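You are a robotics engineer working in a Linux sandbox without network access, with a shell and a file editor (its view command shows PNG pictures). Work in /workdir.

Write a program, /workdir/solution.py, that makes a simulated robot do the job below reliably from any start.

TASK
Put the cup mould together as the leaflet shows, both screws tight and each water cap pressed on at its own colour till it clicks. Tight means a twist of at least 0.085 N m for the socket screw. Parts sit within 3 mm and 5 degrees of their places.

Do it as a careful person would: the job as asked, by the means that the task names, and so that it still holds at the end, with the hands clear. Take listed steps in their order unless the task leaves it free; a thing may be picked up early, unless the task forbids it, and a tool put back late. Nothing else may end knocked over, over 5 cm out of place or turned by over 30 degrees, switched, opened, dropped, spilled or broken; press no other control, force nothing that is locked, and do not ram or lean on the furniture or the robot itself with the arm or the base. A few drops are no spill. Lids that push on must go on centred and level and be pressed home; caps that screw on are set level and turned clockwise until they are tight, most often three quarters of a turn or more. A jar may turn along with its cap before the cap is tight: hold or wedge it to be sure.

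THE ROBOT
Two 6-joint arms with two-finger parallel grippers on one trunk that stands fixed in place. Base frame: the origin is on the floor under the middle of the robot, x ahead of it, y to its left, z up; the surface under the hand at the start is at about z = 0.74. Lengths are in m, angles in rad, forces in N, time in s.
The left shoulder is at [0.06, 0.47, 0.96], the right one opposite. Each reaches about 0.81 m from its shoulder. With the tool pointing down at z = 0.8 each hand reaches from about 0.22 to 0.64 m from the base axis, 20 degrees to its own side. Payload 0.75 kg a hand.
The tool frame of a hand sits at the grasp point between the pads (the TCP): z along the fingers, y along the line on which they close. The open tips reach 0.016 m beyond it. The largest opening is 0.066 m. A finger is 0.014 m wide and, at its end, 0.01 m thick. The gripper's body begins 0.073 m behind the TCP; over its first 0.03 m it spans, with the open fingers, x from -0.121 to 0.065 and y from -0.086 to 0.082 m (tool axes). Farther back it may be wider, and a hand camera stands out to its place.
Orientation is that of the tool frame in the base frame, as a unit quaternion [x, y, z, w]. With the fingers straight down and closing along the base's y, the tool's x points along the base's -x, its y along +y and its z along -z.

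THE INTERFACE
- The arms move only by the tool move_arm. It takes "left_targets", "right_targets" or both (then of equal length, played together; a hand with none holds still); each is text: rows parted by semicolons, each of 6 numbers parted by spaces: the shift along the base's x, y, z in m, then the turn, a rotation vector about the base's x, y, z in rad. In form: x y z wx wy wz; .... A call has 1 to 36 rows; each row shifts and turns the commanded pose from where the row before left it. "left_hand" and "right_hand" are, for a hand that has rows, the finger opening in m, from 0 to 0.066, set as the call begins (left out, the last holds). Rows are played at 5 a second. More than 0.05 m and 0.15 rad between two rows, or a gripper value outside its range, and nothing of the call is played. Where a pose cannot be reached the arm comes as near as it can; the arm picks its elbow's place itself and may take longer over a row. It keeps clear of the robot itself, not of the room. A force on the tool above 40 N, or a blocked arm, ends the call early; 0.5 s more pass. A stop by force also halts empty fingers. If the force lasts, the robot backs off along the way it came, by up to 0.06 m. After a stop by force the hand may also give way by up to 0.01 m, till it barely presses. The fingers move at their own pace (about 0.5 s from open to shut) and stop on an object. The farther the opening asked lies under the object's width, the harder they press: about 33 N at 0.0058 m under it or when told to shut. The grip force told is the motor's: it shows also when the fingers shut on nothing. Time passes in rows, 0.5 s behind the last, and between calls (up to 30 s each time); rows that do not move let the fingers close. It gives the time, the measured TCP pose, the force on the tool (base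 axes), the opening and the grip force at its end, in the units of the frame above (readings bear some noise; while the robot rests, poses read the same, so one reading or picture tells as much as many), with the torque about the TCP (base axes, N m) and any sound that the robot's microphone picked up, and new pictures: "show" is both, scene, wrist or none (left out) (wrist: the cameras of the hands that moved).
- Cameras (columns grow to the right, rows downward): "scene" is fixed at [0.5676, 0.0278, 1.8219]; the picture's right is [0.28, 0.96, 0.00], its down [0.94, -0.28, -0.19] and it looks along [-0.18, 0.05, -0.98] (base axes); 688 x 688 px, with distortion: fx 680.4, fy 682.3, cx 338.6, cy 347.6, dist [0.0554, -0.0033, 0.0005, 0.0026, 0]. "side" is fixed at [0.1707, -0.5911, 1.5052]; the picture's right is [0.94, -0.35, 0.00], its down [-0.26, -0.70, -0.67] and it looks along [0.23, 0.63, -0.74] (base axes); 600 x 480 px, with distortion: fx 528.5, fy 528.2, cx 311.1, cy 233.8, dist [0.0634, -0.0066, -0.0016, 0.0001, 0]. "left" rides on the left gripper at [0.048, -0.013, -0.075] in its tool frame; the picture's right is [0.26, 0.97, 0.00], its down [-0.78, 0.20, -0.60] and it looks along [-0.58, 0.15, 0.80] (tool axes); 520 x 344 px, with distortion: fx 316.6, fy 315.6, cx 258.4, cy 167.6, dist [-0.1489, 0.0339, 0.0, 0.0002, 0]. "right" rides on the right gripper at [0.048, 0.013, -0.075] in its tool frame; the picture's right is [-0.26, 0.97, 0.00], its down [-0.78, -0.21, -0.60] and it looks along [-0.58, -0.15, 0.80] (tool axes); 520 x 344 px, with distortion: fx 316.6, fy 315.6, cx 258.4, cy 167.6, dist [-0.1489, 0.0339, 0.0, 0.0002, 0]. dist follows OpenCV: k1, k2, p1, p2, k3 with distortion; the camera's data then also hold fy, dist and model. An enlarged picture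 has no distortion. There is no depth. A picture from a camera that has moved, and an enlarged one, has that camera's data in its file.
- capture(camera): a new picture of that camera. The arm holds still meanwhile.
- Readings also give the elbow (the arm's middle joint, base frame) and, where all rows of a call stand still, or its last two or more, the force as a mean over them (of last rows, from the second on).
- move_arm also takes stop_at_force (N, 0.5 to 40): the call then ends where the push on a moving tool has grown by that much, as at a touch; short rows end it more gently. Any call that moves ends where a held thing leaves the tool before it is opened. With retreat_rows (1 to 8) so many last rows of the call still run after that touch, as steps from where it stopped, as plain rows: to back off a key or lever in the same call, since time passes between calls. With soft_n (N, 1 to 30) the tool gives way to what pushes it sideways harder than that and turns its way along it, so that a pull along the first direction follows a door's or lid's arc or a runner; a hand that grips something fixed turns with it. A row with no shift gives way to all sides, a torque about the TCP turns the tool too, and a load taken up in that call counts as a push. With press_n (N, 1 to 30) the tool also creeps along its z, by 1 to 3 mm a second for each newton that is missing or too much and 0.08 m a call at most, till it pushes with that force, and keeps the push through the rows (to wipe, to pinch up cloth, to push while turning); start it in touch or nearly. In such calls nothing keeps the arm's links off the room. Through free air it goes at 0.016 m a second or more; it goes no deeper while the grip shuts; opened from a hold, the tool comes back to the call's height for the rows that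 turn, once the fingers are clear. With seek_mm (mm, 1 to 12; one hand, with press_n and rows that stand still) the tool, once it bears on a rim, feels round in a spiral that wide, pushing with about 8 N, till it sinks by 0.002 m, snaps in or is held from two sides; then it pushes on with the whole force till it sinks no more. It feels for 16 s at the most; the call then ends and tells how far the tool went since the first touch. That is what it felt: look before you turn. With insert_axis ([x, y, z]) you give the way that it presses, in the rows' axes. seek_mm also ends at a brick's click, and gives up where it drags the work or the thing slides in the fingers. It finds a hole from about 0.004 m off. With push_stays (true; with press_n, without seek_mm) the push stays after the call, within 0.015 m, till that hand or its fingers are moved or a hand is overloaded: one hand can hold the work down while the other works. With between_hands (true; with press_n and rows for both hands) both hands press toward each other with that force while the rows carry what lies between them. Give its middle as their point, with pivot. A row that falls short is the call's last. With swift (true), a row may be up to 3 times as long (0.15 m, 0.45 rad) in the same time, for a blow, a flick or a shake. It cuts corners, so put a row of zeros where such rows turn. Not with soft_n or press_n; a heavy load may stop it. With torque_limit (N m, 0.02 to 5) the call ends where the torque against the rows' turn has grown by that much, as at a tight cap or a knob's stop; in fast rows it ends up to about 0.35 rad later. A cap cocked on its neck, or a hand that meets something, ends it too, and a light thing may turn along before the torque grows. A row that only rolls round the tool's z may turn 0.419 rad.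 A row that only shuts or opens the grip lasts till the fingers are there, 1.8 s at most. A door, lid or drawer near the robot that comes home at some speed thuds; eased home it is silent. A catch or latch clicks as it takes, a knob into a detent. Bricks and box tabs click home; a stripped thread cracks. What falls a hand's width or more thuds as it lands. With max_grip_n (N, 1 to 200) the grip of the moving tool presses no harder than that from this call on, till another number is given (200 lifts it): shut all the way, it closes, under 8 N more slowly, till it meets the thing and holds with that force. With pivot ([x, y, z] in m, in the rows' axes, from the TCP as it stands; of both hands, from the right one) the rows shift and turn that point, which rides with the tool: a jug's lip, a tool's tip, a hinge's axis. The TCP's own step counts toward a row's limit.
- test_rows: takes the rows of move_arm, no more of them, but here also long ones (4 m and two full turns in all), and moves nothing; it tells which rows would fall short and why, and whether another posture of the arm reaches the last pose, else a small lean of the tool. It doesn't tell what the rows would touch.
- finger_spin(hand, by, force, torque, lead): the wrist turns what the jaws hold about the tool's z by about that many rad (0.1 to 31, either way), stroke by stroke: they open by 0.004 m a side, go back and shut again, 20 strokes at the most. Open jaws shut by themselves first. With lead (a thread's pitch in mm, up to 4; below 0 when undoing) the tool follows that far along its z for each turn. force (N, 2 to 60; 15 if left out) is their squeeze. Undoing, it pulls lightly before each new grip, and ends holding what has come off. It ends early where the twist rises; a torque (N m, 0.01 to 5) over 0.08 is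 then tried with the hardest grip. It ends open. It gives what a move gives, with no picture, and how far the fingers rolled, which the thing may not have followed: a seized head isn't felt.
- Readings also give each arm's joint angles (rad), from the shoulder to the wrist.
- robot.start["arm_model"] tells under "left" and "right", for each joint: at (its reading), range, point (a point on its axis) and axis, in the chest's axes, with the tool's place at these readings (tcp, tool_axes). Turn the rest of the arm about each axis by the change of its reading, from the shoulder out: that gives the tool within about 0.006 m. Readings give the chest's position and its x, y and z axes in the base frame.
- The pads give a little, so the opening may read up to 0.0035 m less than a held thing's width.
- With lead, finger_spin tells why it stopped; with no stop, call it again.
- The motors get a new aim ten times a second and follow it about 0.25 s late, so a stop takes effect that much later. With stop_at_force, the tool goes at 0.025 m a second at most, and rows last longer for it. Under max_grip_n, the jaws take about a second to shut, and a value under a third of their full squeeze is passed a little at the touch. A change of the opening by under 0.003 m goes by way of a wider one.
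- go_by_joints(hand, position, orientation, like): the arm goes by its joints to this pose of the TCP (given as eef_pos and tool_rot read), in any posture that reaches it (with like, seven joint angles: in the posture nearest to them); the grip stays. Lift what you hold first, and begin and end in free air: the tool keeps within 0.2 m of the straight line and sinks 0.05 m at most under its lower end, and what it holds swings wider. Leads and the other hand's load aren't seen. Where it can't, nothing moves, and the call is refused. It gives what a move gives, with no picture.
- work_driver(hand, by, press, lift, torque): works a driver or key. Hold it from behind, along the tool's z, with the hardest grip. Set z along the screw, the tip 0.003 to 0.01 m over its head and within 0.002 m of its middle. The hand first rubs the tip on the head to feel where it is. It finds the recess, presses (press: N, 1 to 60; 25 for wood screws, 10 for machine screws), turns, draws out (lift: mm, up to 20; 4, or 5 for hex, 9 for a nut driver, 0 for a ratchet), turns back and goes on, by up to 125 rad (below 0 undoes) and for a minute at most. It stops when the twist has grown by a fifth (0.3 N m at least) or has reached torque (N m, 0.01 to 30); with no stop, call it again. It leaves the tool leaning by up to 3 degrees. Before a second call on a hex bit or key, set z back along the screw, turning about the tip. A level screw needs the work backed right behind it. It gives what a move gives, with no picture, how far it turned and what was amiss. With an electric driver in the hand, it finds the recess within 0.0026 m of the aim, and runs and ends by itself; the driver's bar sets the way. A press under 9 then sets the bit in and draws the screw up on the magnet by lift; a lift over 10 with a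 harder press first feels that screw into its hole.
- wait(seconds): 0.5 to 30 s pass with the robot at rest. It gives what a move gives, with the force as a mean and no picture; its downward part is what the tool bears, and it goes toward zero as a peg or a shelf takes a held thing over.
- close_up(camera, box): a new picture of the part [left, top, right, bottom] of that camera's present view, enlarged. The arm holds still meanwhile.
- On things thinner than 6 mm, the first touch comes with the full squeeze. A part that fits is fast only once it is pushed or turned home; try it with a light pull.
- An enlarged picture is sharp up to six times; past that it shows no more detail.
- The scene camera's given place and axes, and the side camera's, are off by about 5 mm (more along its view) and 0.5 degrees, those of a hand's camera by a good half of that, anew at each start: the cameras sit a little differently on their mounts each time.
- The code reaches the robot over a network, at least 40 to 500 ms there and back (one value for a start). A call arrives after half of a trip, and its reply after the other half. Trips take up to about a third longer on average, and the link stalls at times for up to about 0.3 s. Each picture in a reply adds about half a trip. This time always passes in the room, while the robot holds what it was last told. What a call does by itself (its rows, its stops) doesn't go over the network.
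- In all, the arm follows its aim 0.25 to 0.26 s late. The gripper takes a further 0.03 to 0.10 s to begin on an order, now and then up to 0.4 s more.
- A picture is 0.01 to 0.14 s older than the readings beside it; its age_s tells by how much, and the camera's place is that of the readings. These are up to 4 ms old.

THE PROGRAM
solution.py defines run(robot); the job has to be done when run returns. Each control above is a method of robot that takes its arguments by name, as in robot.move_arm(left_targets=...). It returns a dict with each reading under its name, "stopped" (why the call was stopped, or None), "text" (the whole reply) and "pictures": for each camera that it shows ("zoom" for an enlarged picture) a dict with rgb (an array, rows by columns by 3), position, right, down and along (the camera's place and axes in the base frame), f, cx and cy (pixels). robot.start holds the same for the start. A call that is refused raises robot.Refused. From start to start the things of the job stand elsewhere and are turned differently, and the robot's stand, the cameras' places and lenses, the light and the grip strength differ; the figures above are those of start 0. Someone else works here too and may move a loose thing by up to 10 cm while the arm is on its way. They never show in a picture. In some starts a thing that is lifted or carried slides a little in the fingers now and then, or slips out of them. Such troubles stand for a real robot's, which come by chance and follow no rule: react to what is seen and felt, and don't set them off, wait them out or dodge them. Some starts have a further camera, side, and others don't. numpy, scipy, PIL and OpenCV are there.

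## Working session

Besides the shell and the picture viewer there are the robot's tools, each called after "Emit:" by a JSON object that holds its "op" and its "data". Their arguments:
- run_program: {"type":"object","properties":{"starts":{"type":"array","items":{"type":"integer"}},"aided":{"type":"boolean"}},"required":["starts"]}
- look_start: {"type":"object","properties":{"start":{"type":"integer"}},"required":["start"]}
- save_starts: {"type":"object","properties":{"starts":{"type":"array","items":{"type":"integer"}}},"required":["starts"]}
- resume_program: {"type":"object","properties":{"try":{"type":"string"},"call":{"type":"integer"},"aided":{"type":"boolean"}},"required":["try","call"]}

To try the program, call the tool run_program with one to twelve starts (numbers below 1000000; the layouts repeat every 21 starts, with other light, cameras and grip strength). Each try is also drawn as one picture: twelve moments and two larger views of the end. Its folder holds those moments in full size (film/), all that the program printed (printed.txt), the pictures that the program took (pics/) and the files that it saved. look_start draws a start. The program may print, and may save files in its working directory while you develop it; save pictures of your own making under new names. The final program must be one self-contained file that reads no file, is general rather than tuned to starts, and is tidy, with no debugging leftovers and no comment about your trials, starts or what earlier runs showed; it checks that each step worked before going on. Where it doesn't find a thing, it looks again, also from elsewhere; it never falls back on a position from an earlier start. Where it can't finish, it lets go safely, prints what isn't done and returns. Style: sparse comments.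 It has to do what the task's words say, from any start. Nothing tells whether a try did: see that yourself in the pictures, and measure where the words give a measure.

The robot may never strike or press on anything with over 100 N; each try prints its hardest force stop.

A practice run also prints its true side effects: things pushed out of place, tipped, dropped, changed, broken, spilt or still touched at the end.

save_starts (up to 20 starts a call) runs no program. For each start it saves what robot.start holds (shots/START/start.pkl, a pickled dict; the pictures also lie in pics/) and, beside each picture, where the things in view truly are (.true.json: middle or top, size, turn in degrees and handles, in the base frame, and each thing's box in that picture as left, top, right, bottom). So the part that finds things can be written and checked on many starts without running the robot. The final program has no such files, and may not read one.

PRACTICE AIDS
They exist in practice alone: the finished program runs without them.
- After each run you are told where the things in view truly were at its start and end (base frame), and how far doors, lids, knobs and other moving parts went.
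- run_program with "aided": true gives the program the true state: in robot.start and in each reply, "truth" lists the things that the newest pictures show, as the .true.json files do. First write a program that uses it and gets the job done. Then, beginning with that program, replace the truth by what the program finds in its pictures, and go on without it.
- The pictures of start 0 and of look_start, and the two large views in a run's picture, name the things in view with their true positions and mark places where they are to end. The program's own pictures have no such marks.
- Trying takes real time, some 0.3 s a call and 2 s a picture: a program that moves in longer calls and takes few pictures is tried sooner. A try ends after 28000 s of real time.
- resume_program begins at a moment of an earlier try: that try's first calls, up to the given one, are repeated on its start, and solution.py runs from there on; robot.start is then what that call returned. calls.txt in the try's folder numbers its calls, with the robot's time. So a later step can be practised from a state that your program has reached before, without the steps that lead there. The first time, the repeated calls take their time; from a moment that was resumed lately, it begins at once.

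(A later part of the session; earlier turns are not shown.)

View /workdir/my/ends035b_0.png

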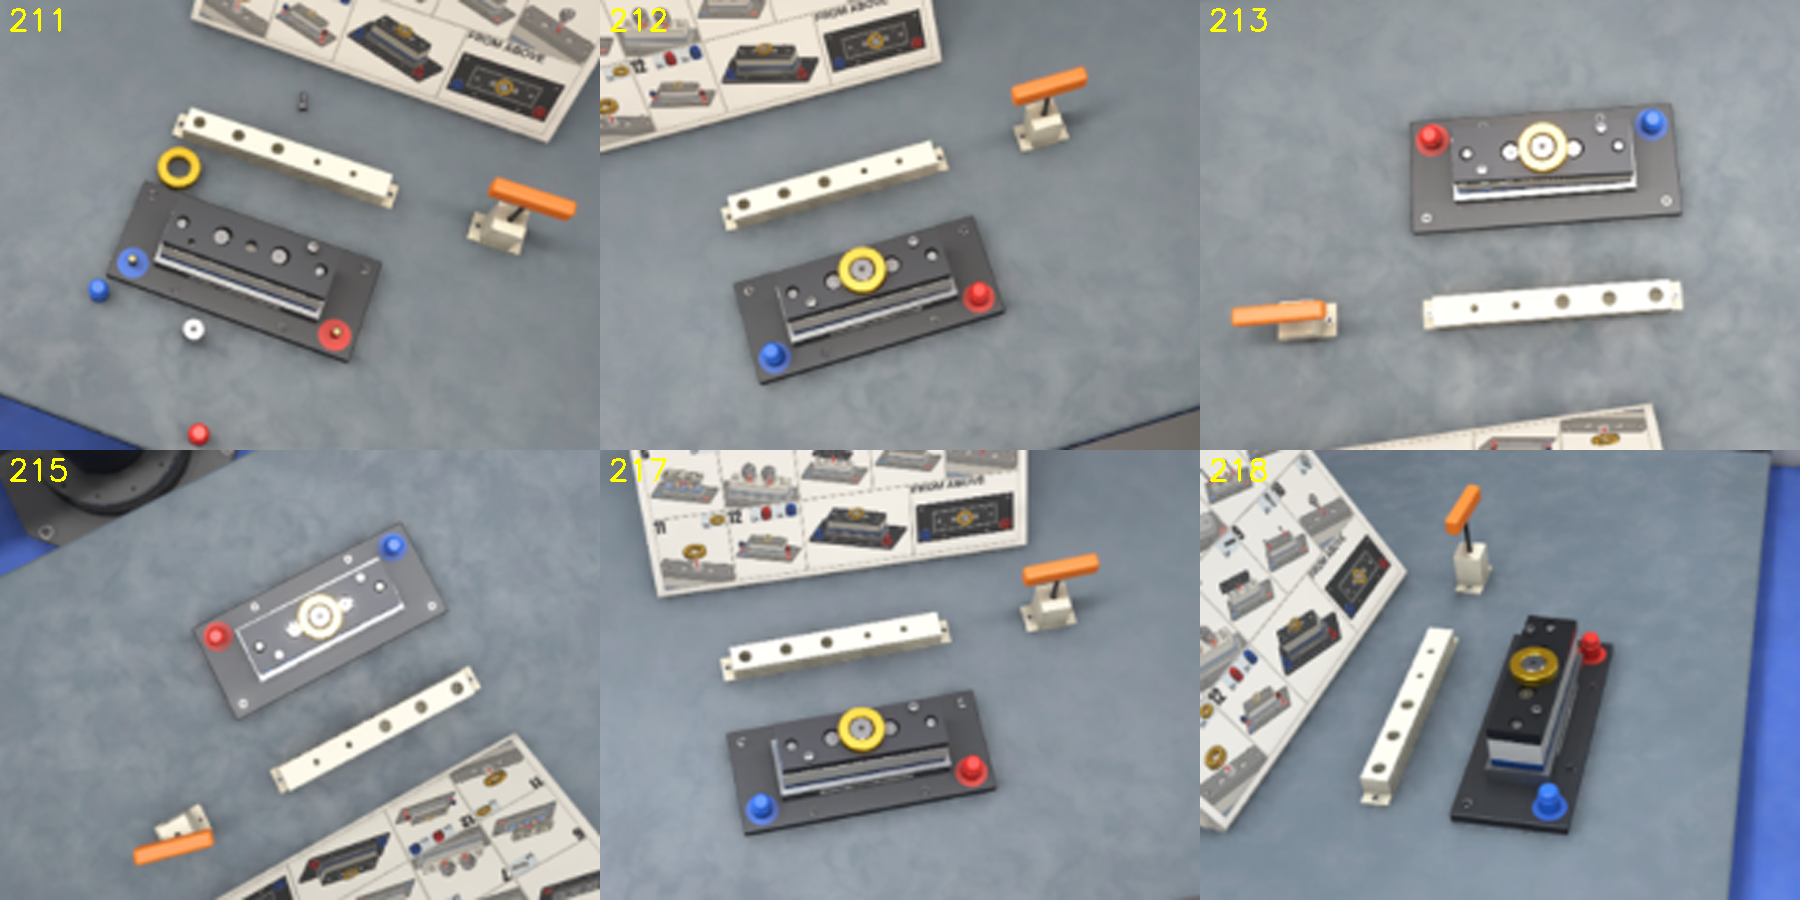

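View /workdir/my/ends035b_1.png

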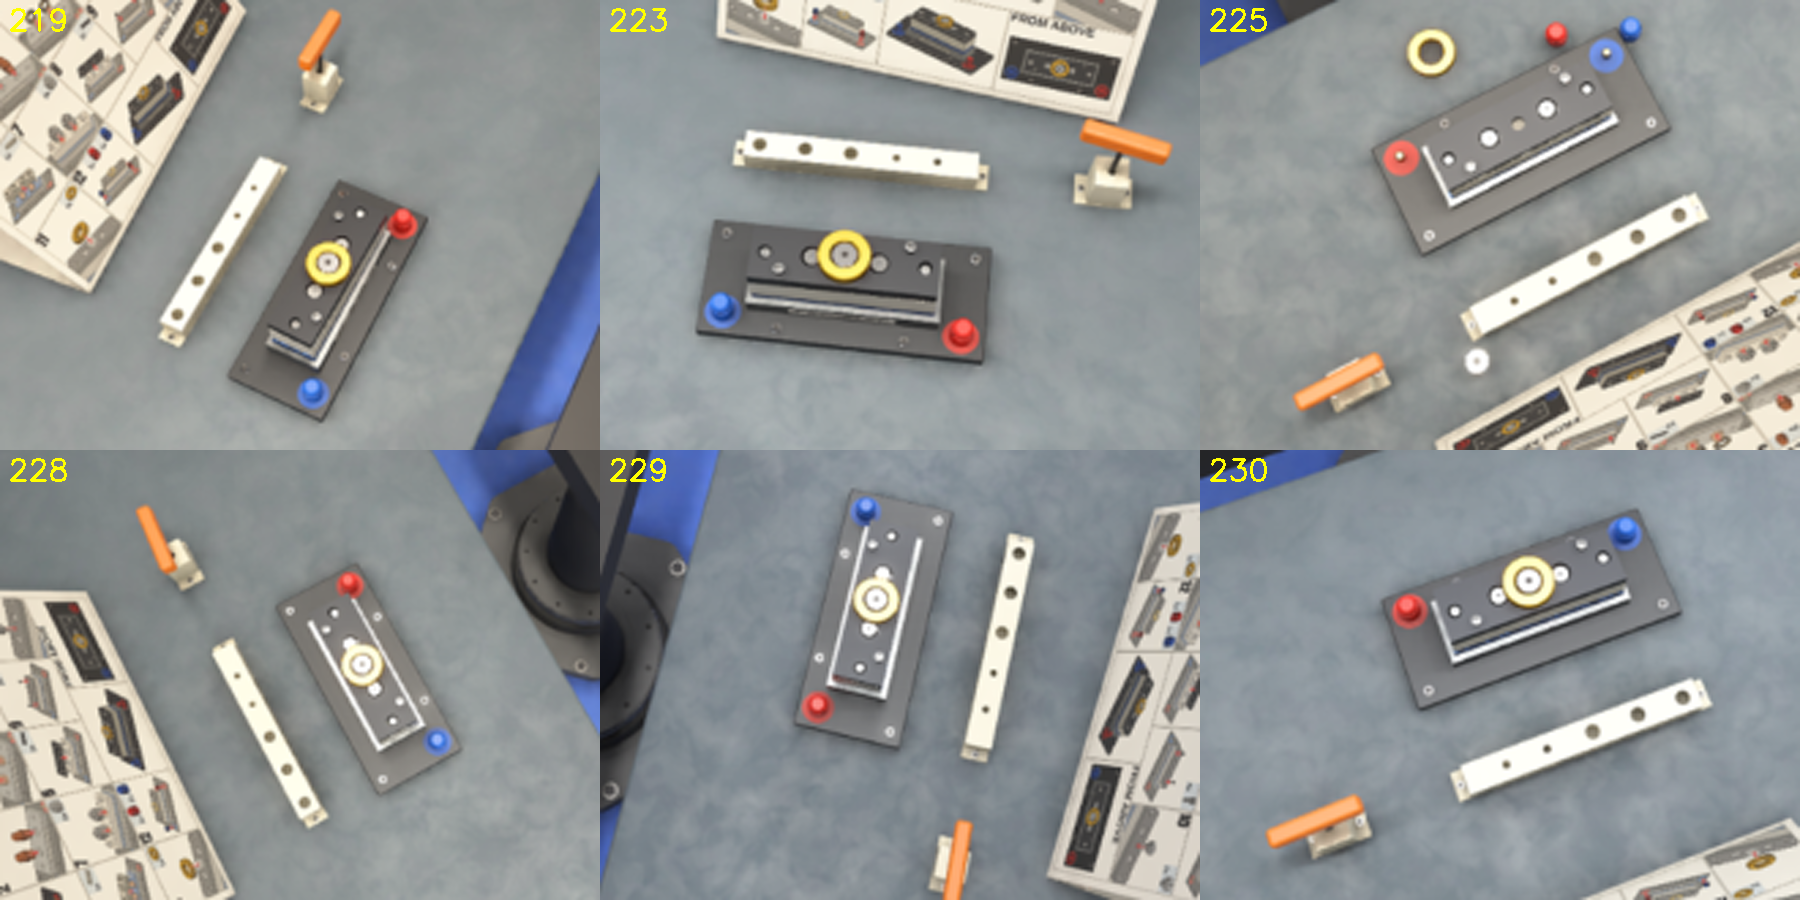

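```bash
cd /workdir; export OMP_NUM_THREADS=1; cat > dev/cores.py <<'EOF'
import cv2,glob,json,numpy as np
out=[]
for s,(x,y) in {228:(.51,.13),229:(.46,.03)}.items():
    j=json.load(open(sorted(glob.glob(f'runs/035_start{s}/pics/*_scene.json'))[0]))
    d=np.array([x,y,.77])-j['position']; k=400/688
    u=k*(j['cx']+j['f']*(d@j['right'])/(d@j['along'])); v=k*(j['cy']+j['f']*(d@j['down'])/(d@j['along']))
    row=[]
    for f in sorted(glob.glob(f'runs/035_start{s}/film/*.png'))[1:6]:
        im=cv2.imread(f)[:,120:520]; h=60
        c=cv2.resize(np.pad(im,((h,h),(h,h),(0,0)))[int(v):int(v)+2*h,int(u):int(u)+2*h],(360,360),interpolation=cv2.INTER_CUBIC)
        cv2.putText(c,f'{s} {f.split("_")[-1][:-4]}',(6,24),0,.7,(0,255,255),2); row.append(c)
    out.append(np.hstack(row))
cv2.imwrite('my/cores035.png',np.vstack(out))
EOF
timeout 60 python3 dev/cores.py
python3 - <<'EOF'
import numpy as np
base={212:(.41,-.07),213:(.46,-.02),215:(.51,.18),217:(.41,-.02),218:(.51,.03),219:(.46,.03),223:(.51,.13),228:(.51,.13),229:(.46,.03),230:(.41,-.02)}
runner={212:(.41,-.07),213:(.459,-.018),215:(.51,.18),217:(.41,-.02),218:(.509,.031),219:(.459,.029),223:(.509,.131),228:(.509,.131),229:(.46,.03),230:(.409,-.02)}
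collar={212:(.41,-.071),213:(.459,-.018),215:(.51,.18),217:(.41,-.02),218:(.509,.03),219:(.459,.028),223:(.509,.131),228:(.509,.132),229:(.46,.029),230:(.409,-.02)}
print({s:round(1e3*max(np.hypot(*np.subtract(p[s],base[s])) for p in (runner,collar)),1) for s in base})
EOF
grep -c "left the tool" runs/035_start*/printed.txt; grep -n "#" solution.py | wc -l; grep -nE "open\(|pickle|truth|imwrite|import os|import sys" solution.py; cmp solution.py runs/035_start230/solution.py && echo same
```

```text
{212: np.float64(1.0), 213: np.float64(2.2), 215: np.float64(0.0), 217: np.float64(0.0), 218: np.float64(1.4), 219: np.float64(2.2), 223: np.float64(1.4), 228: np.float64(2.2), 229: np.float64(1.0), 230: np.float64(1.0)}
runs/035_start211/printed.txt:1
runs/035_start212/printed.txt:0
runs/035_start213/printed.txt:0
runs/035_start215/printed.txt:0
runs/035_start217/printed.txt:0
runs/035_start218/printed.txt:1
runs/035_start219/printed.txt:1
runs/035_start223/printed.txt:0
runs/035_start225/printed.txt:1
runs/035_start228/printed.txt:0
runs/035_start229/printed.txt:3
runs/035_start230/printed.txt:0
9
same
```

View /workdir/my/cores035.png

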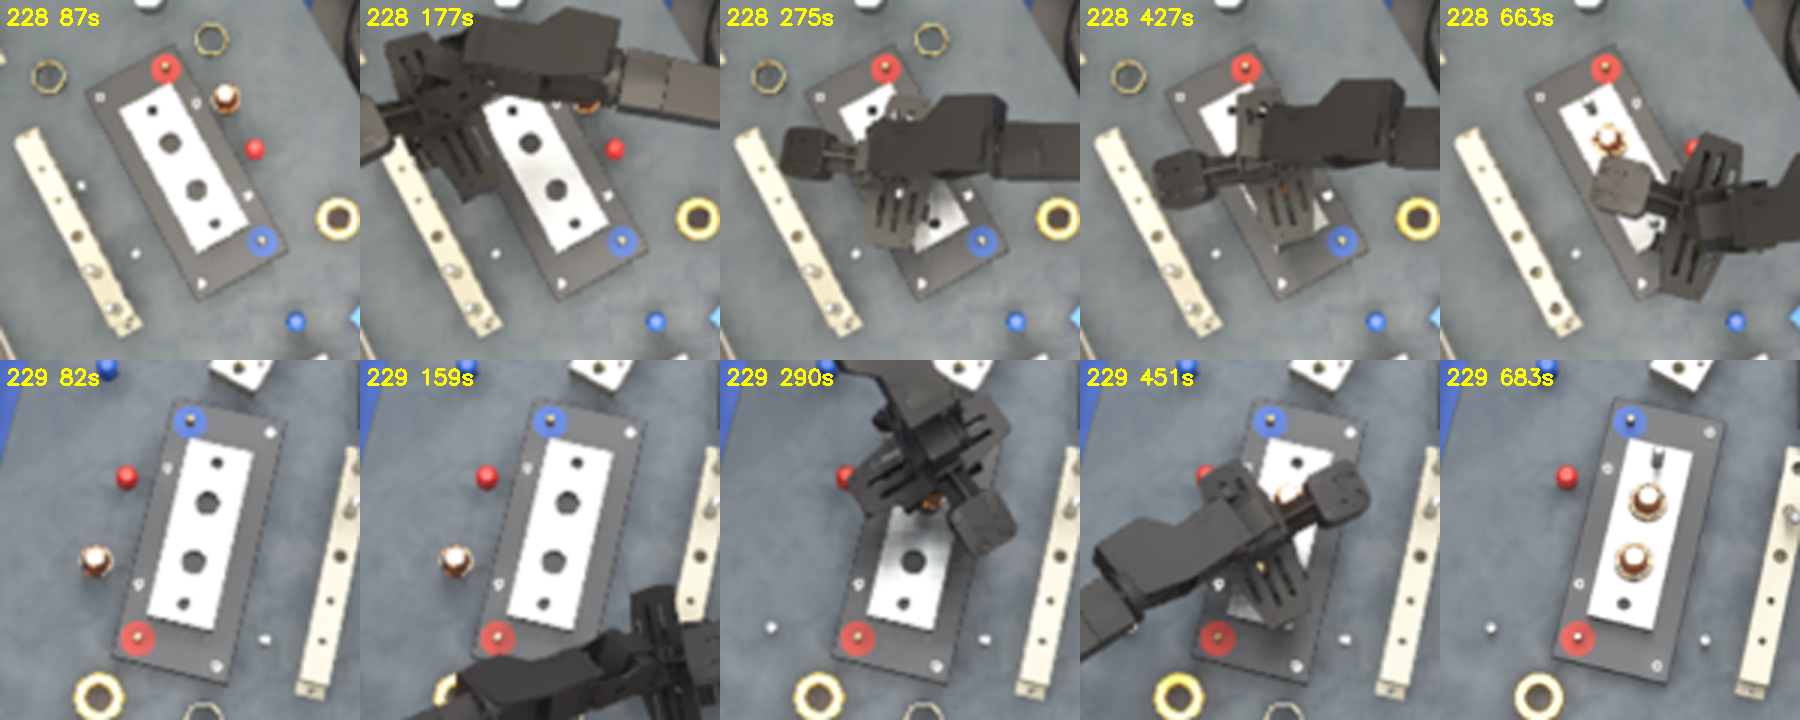

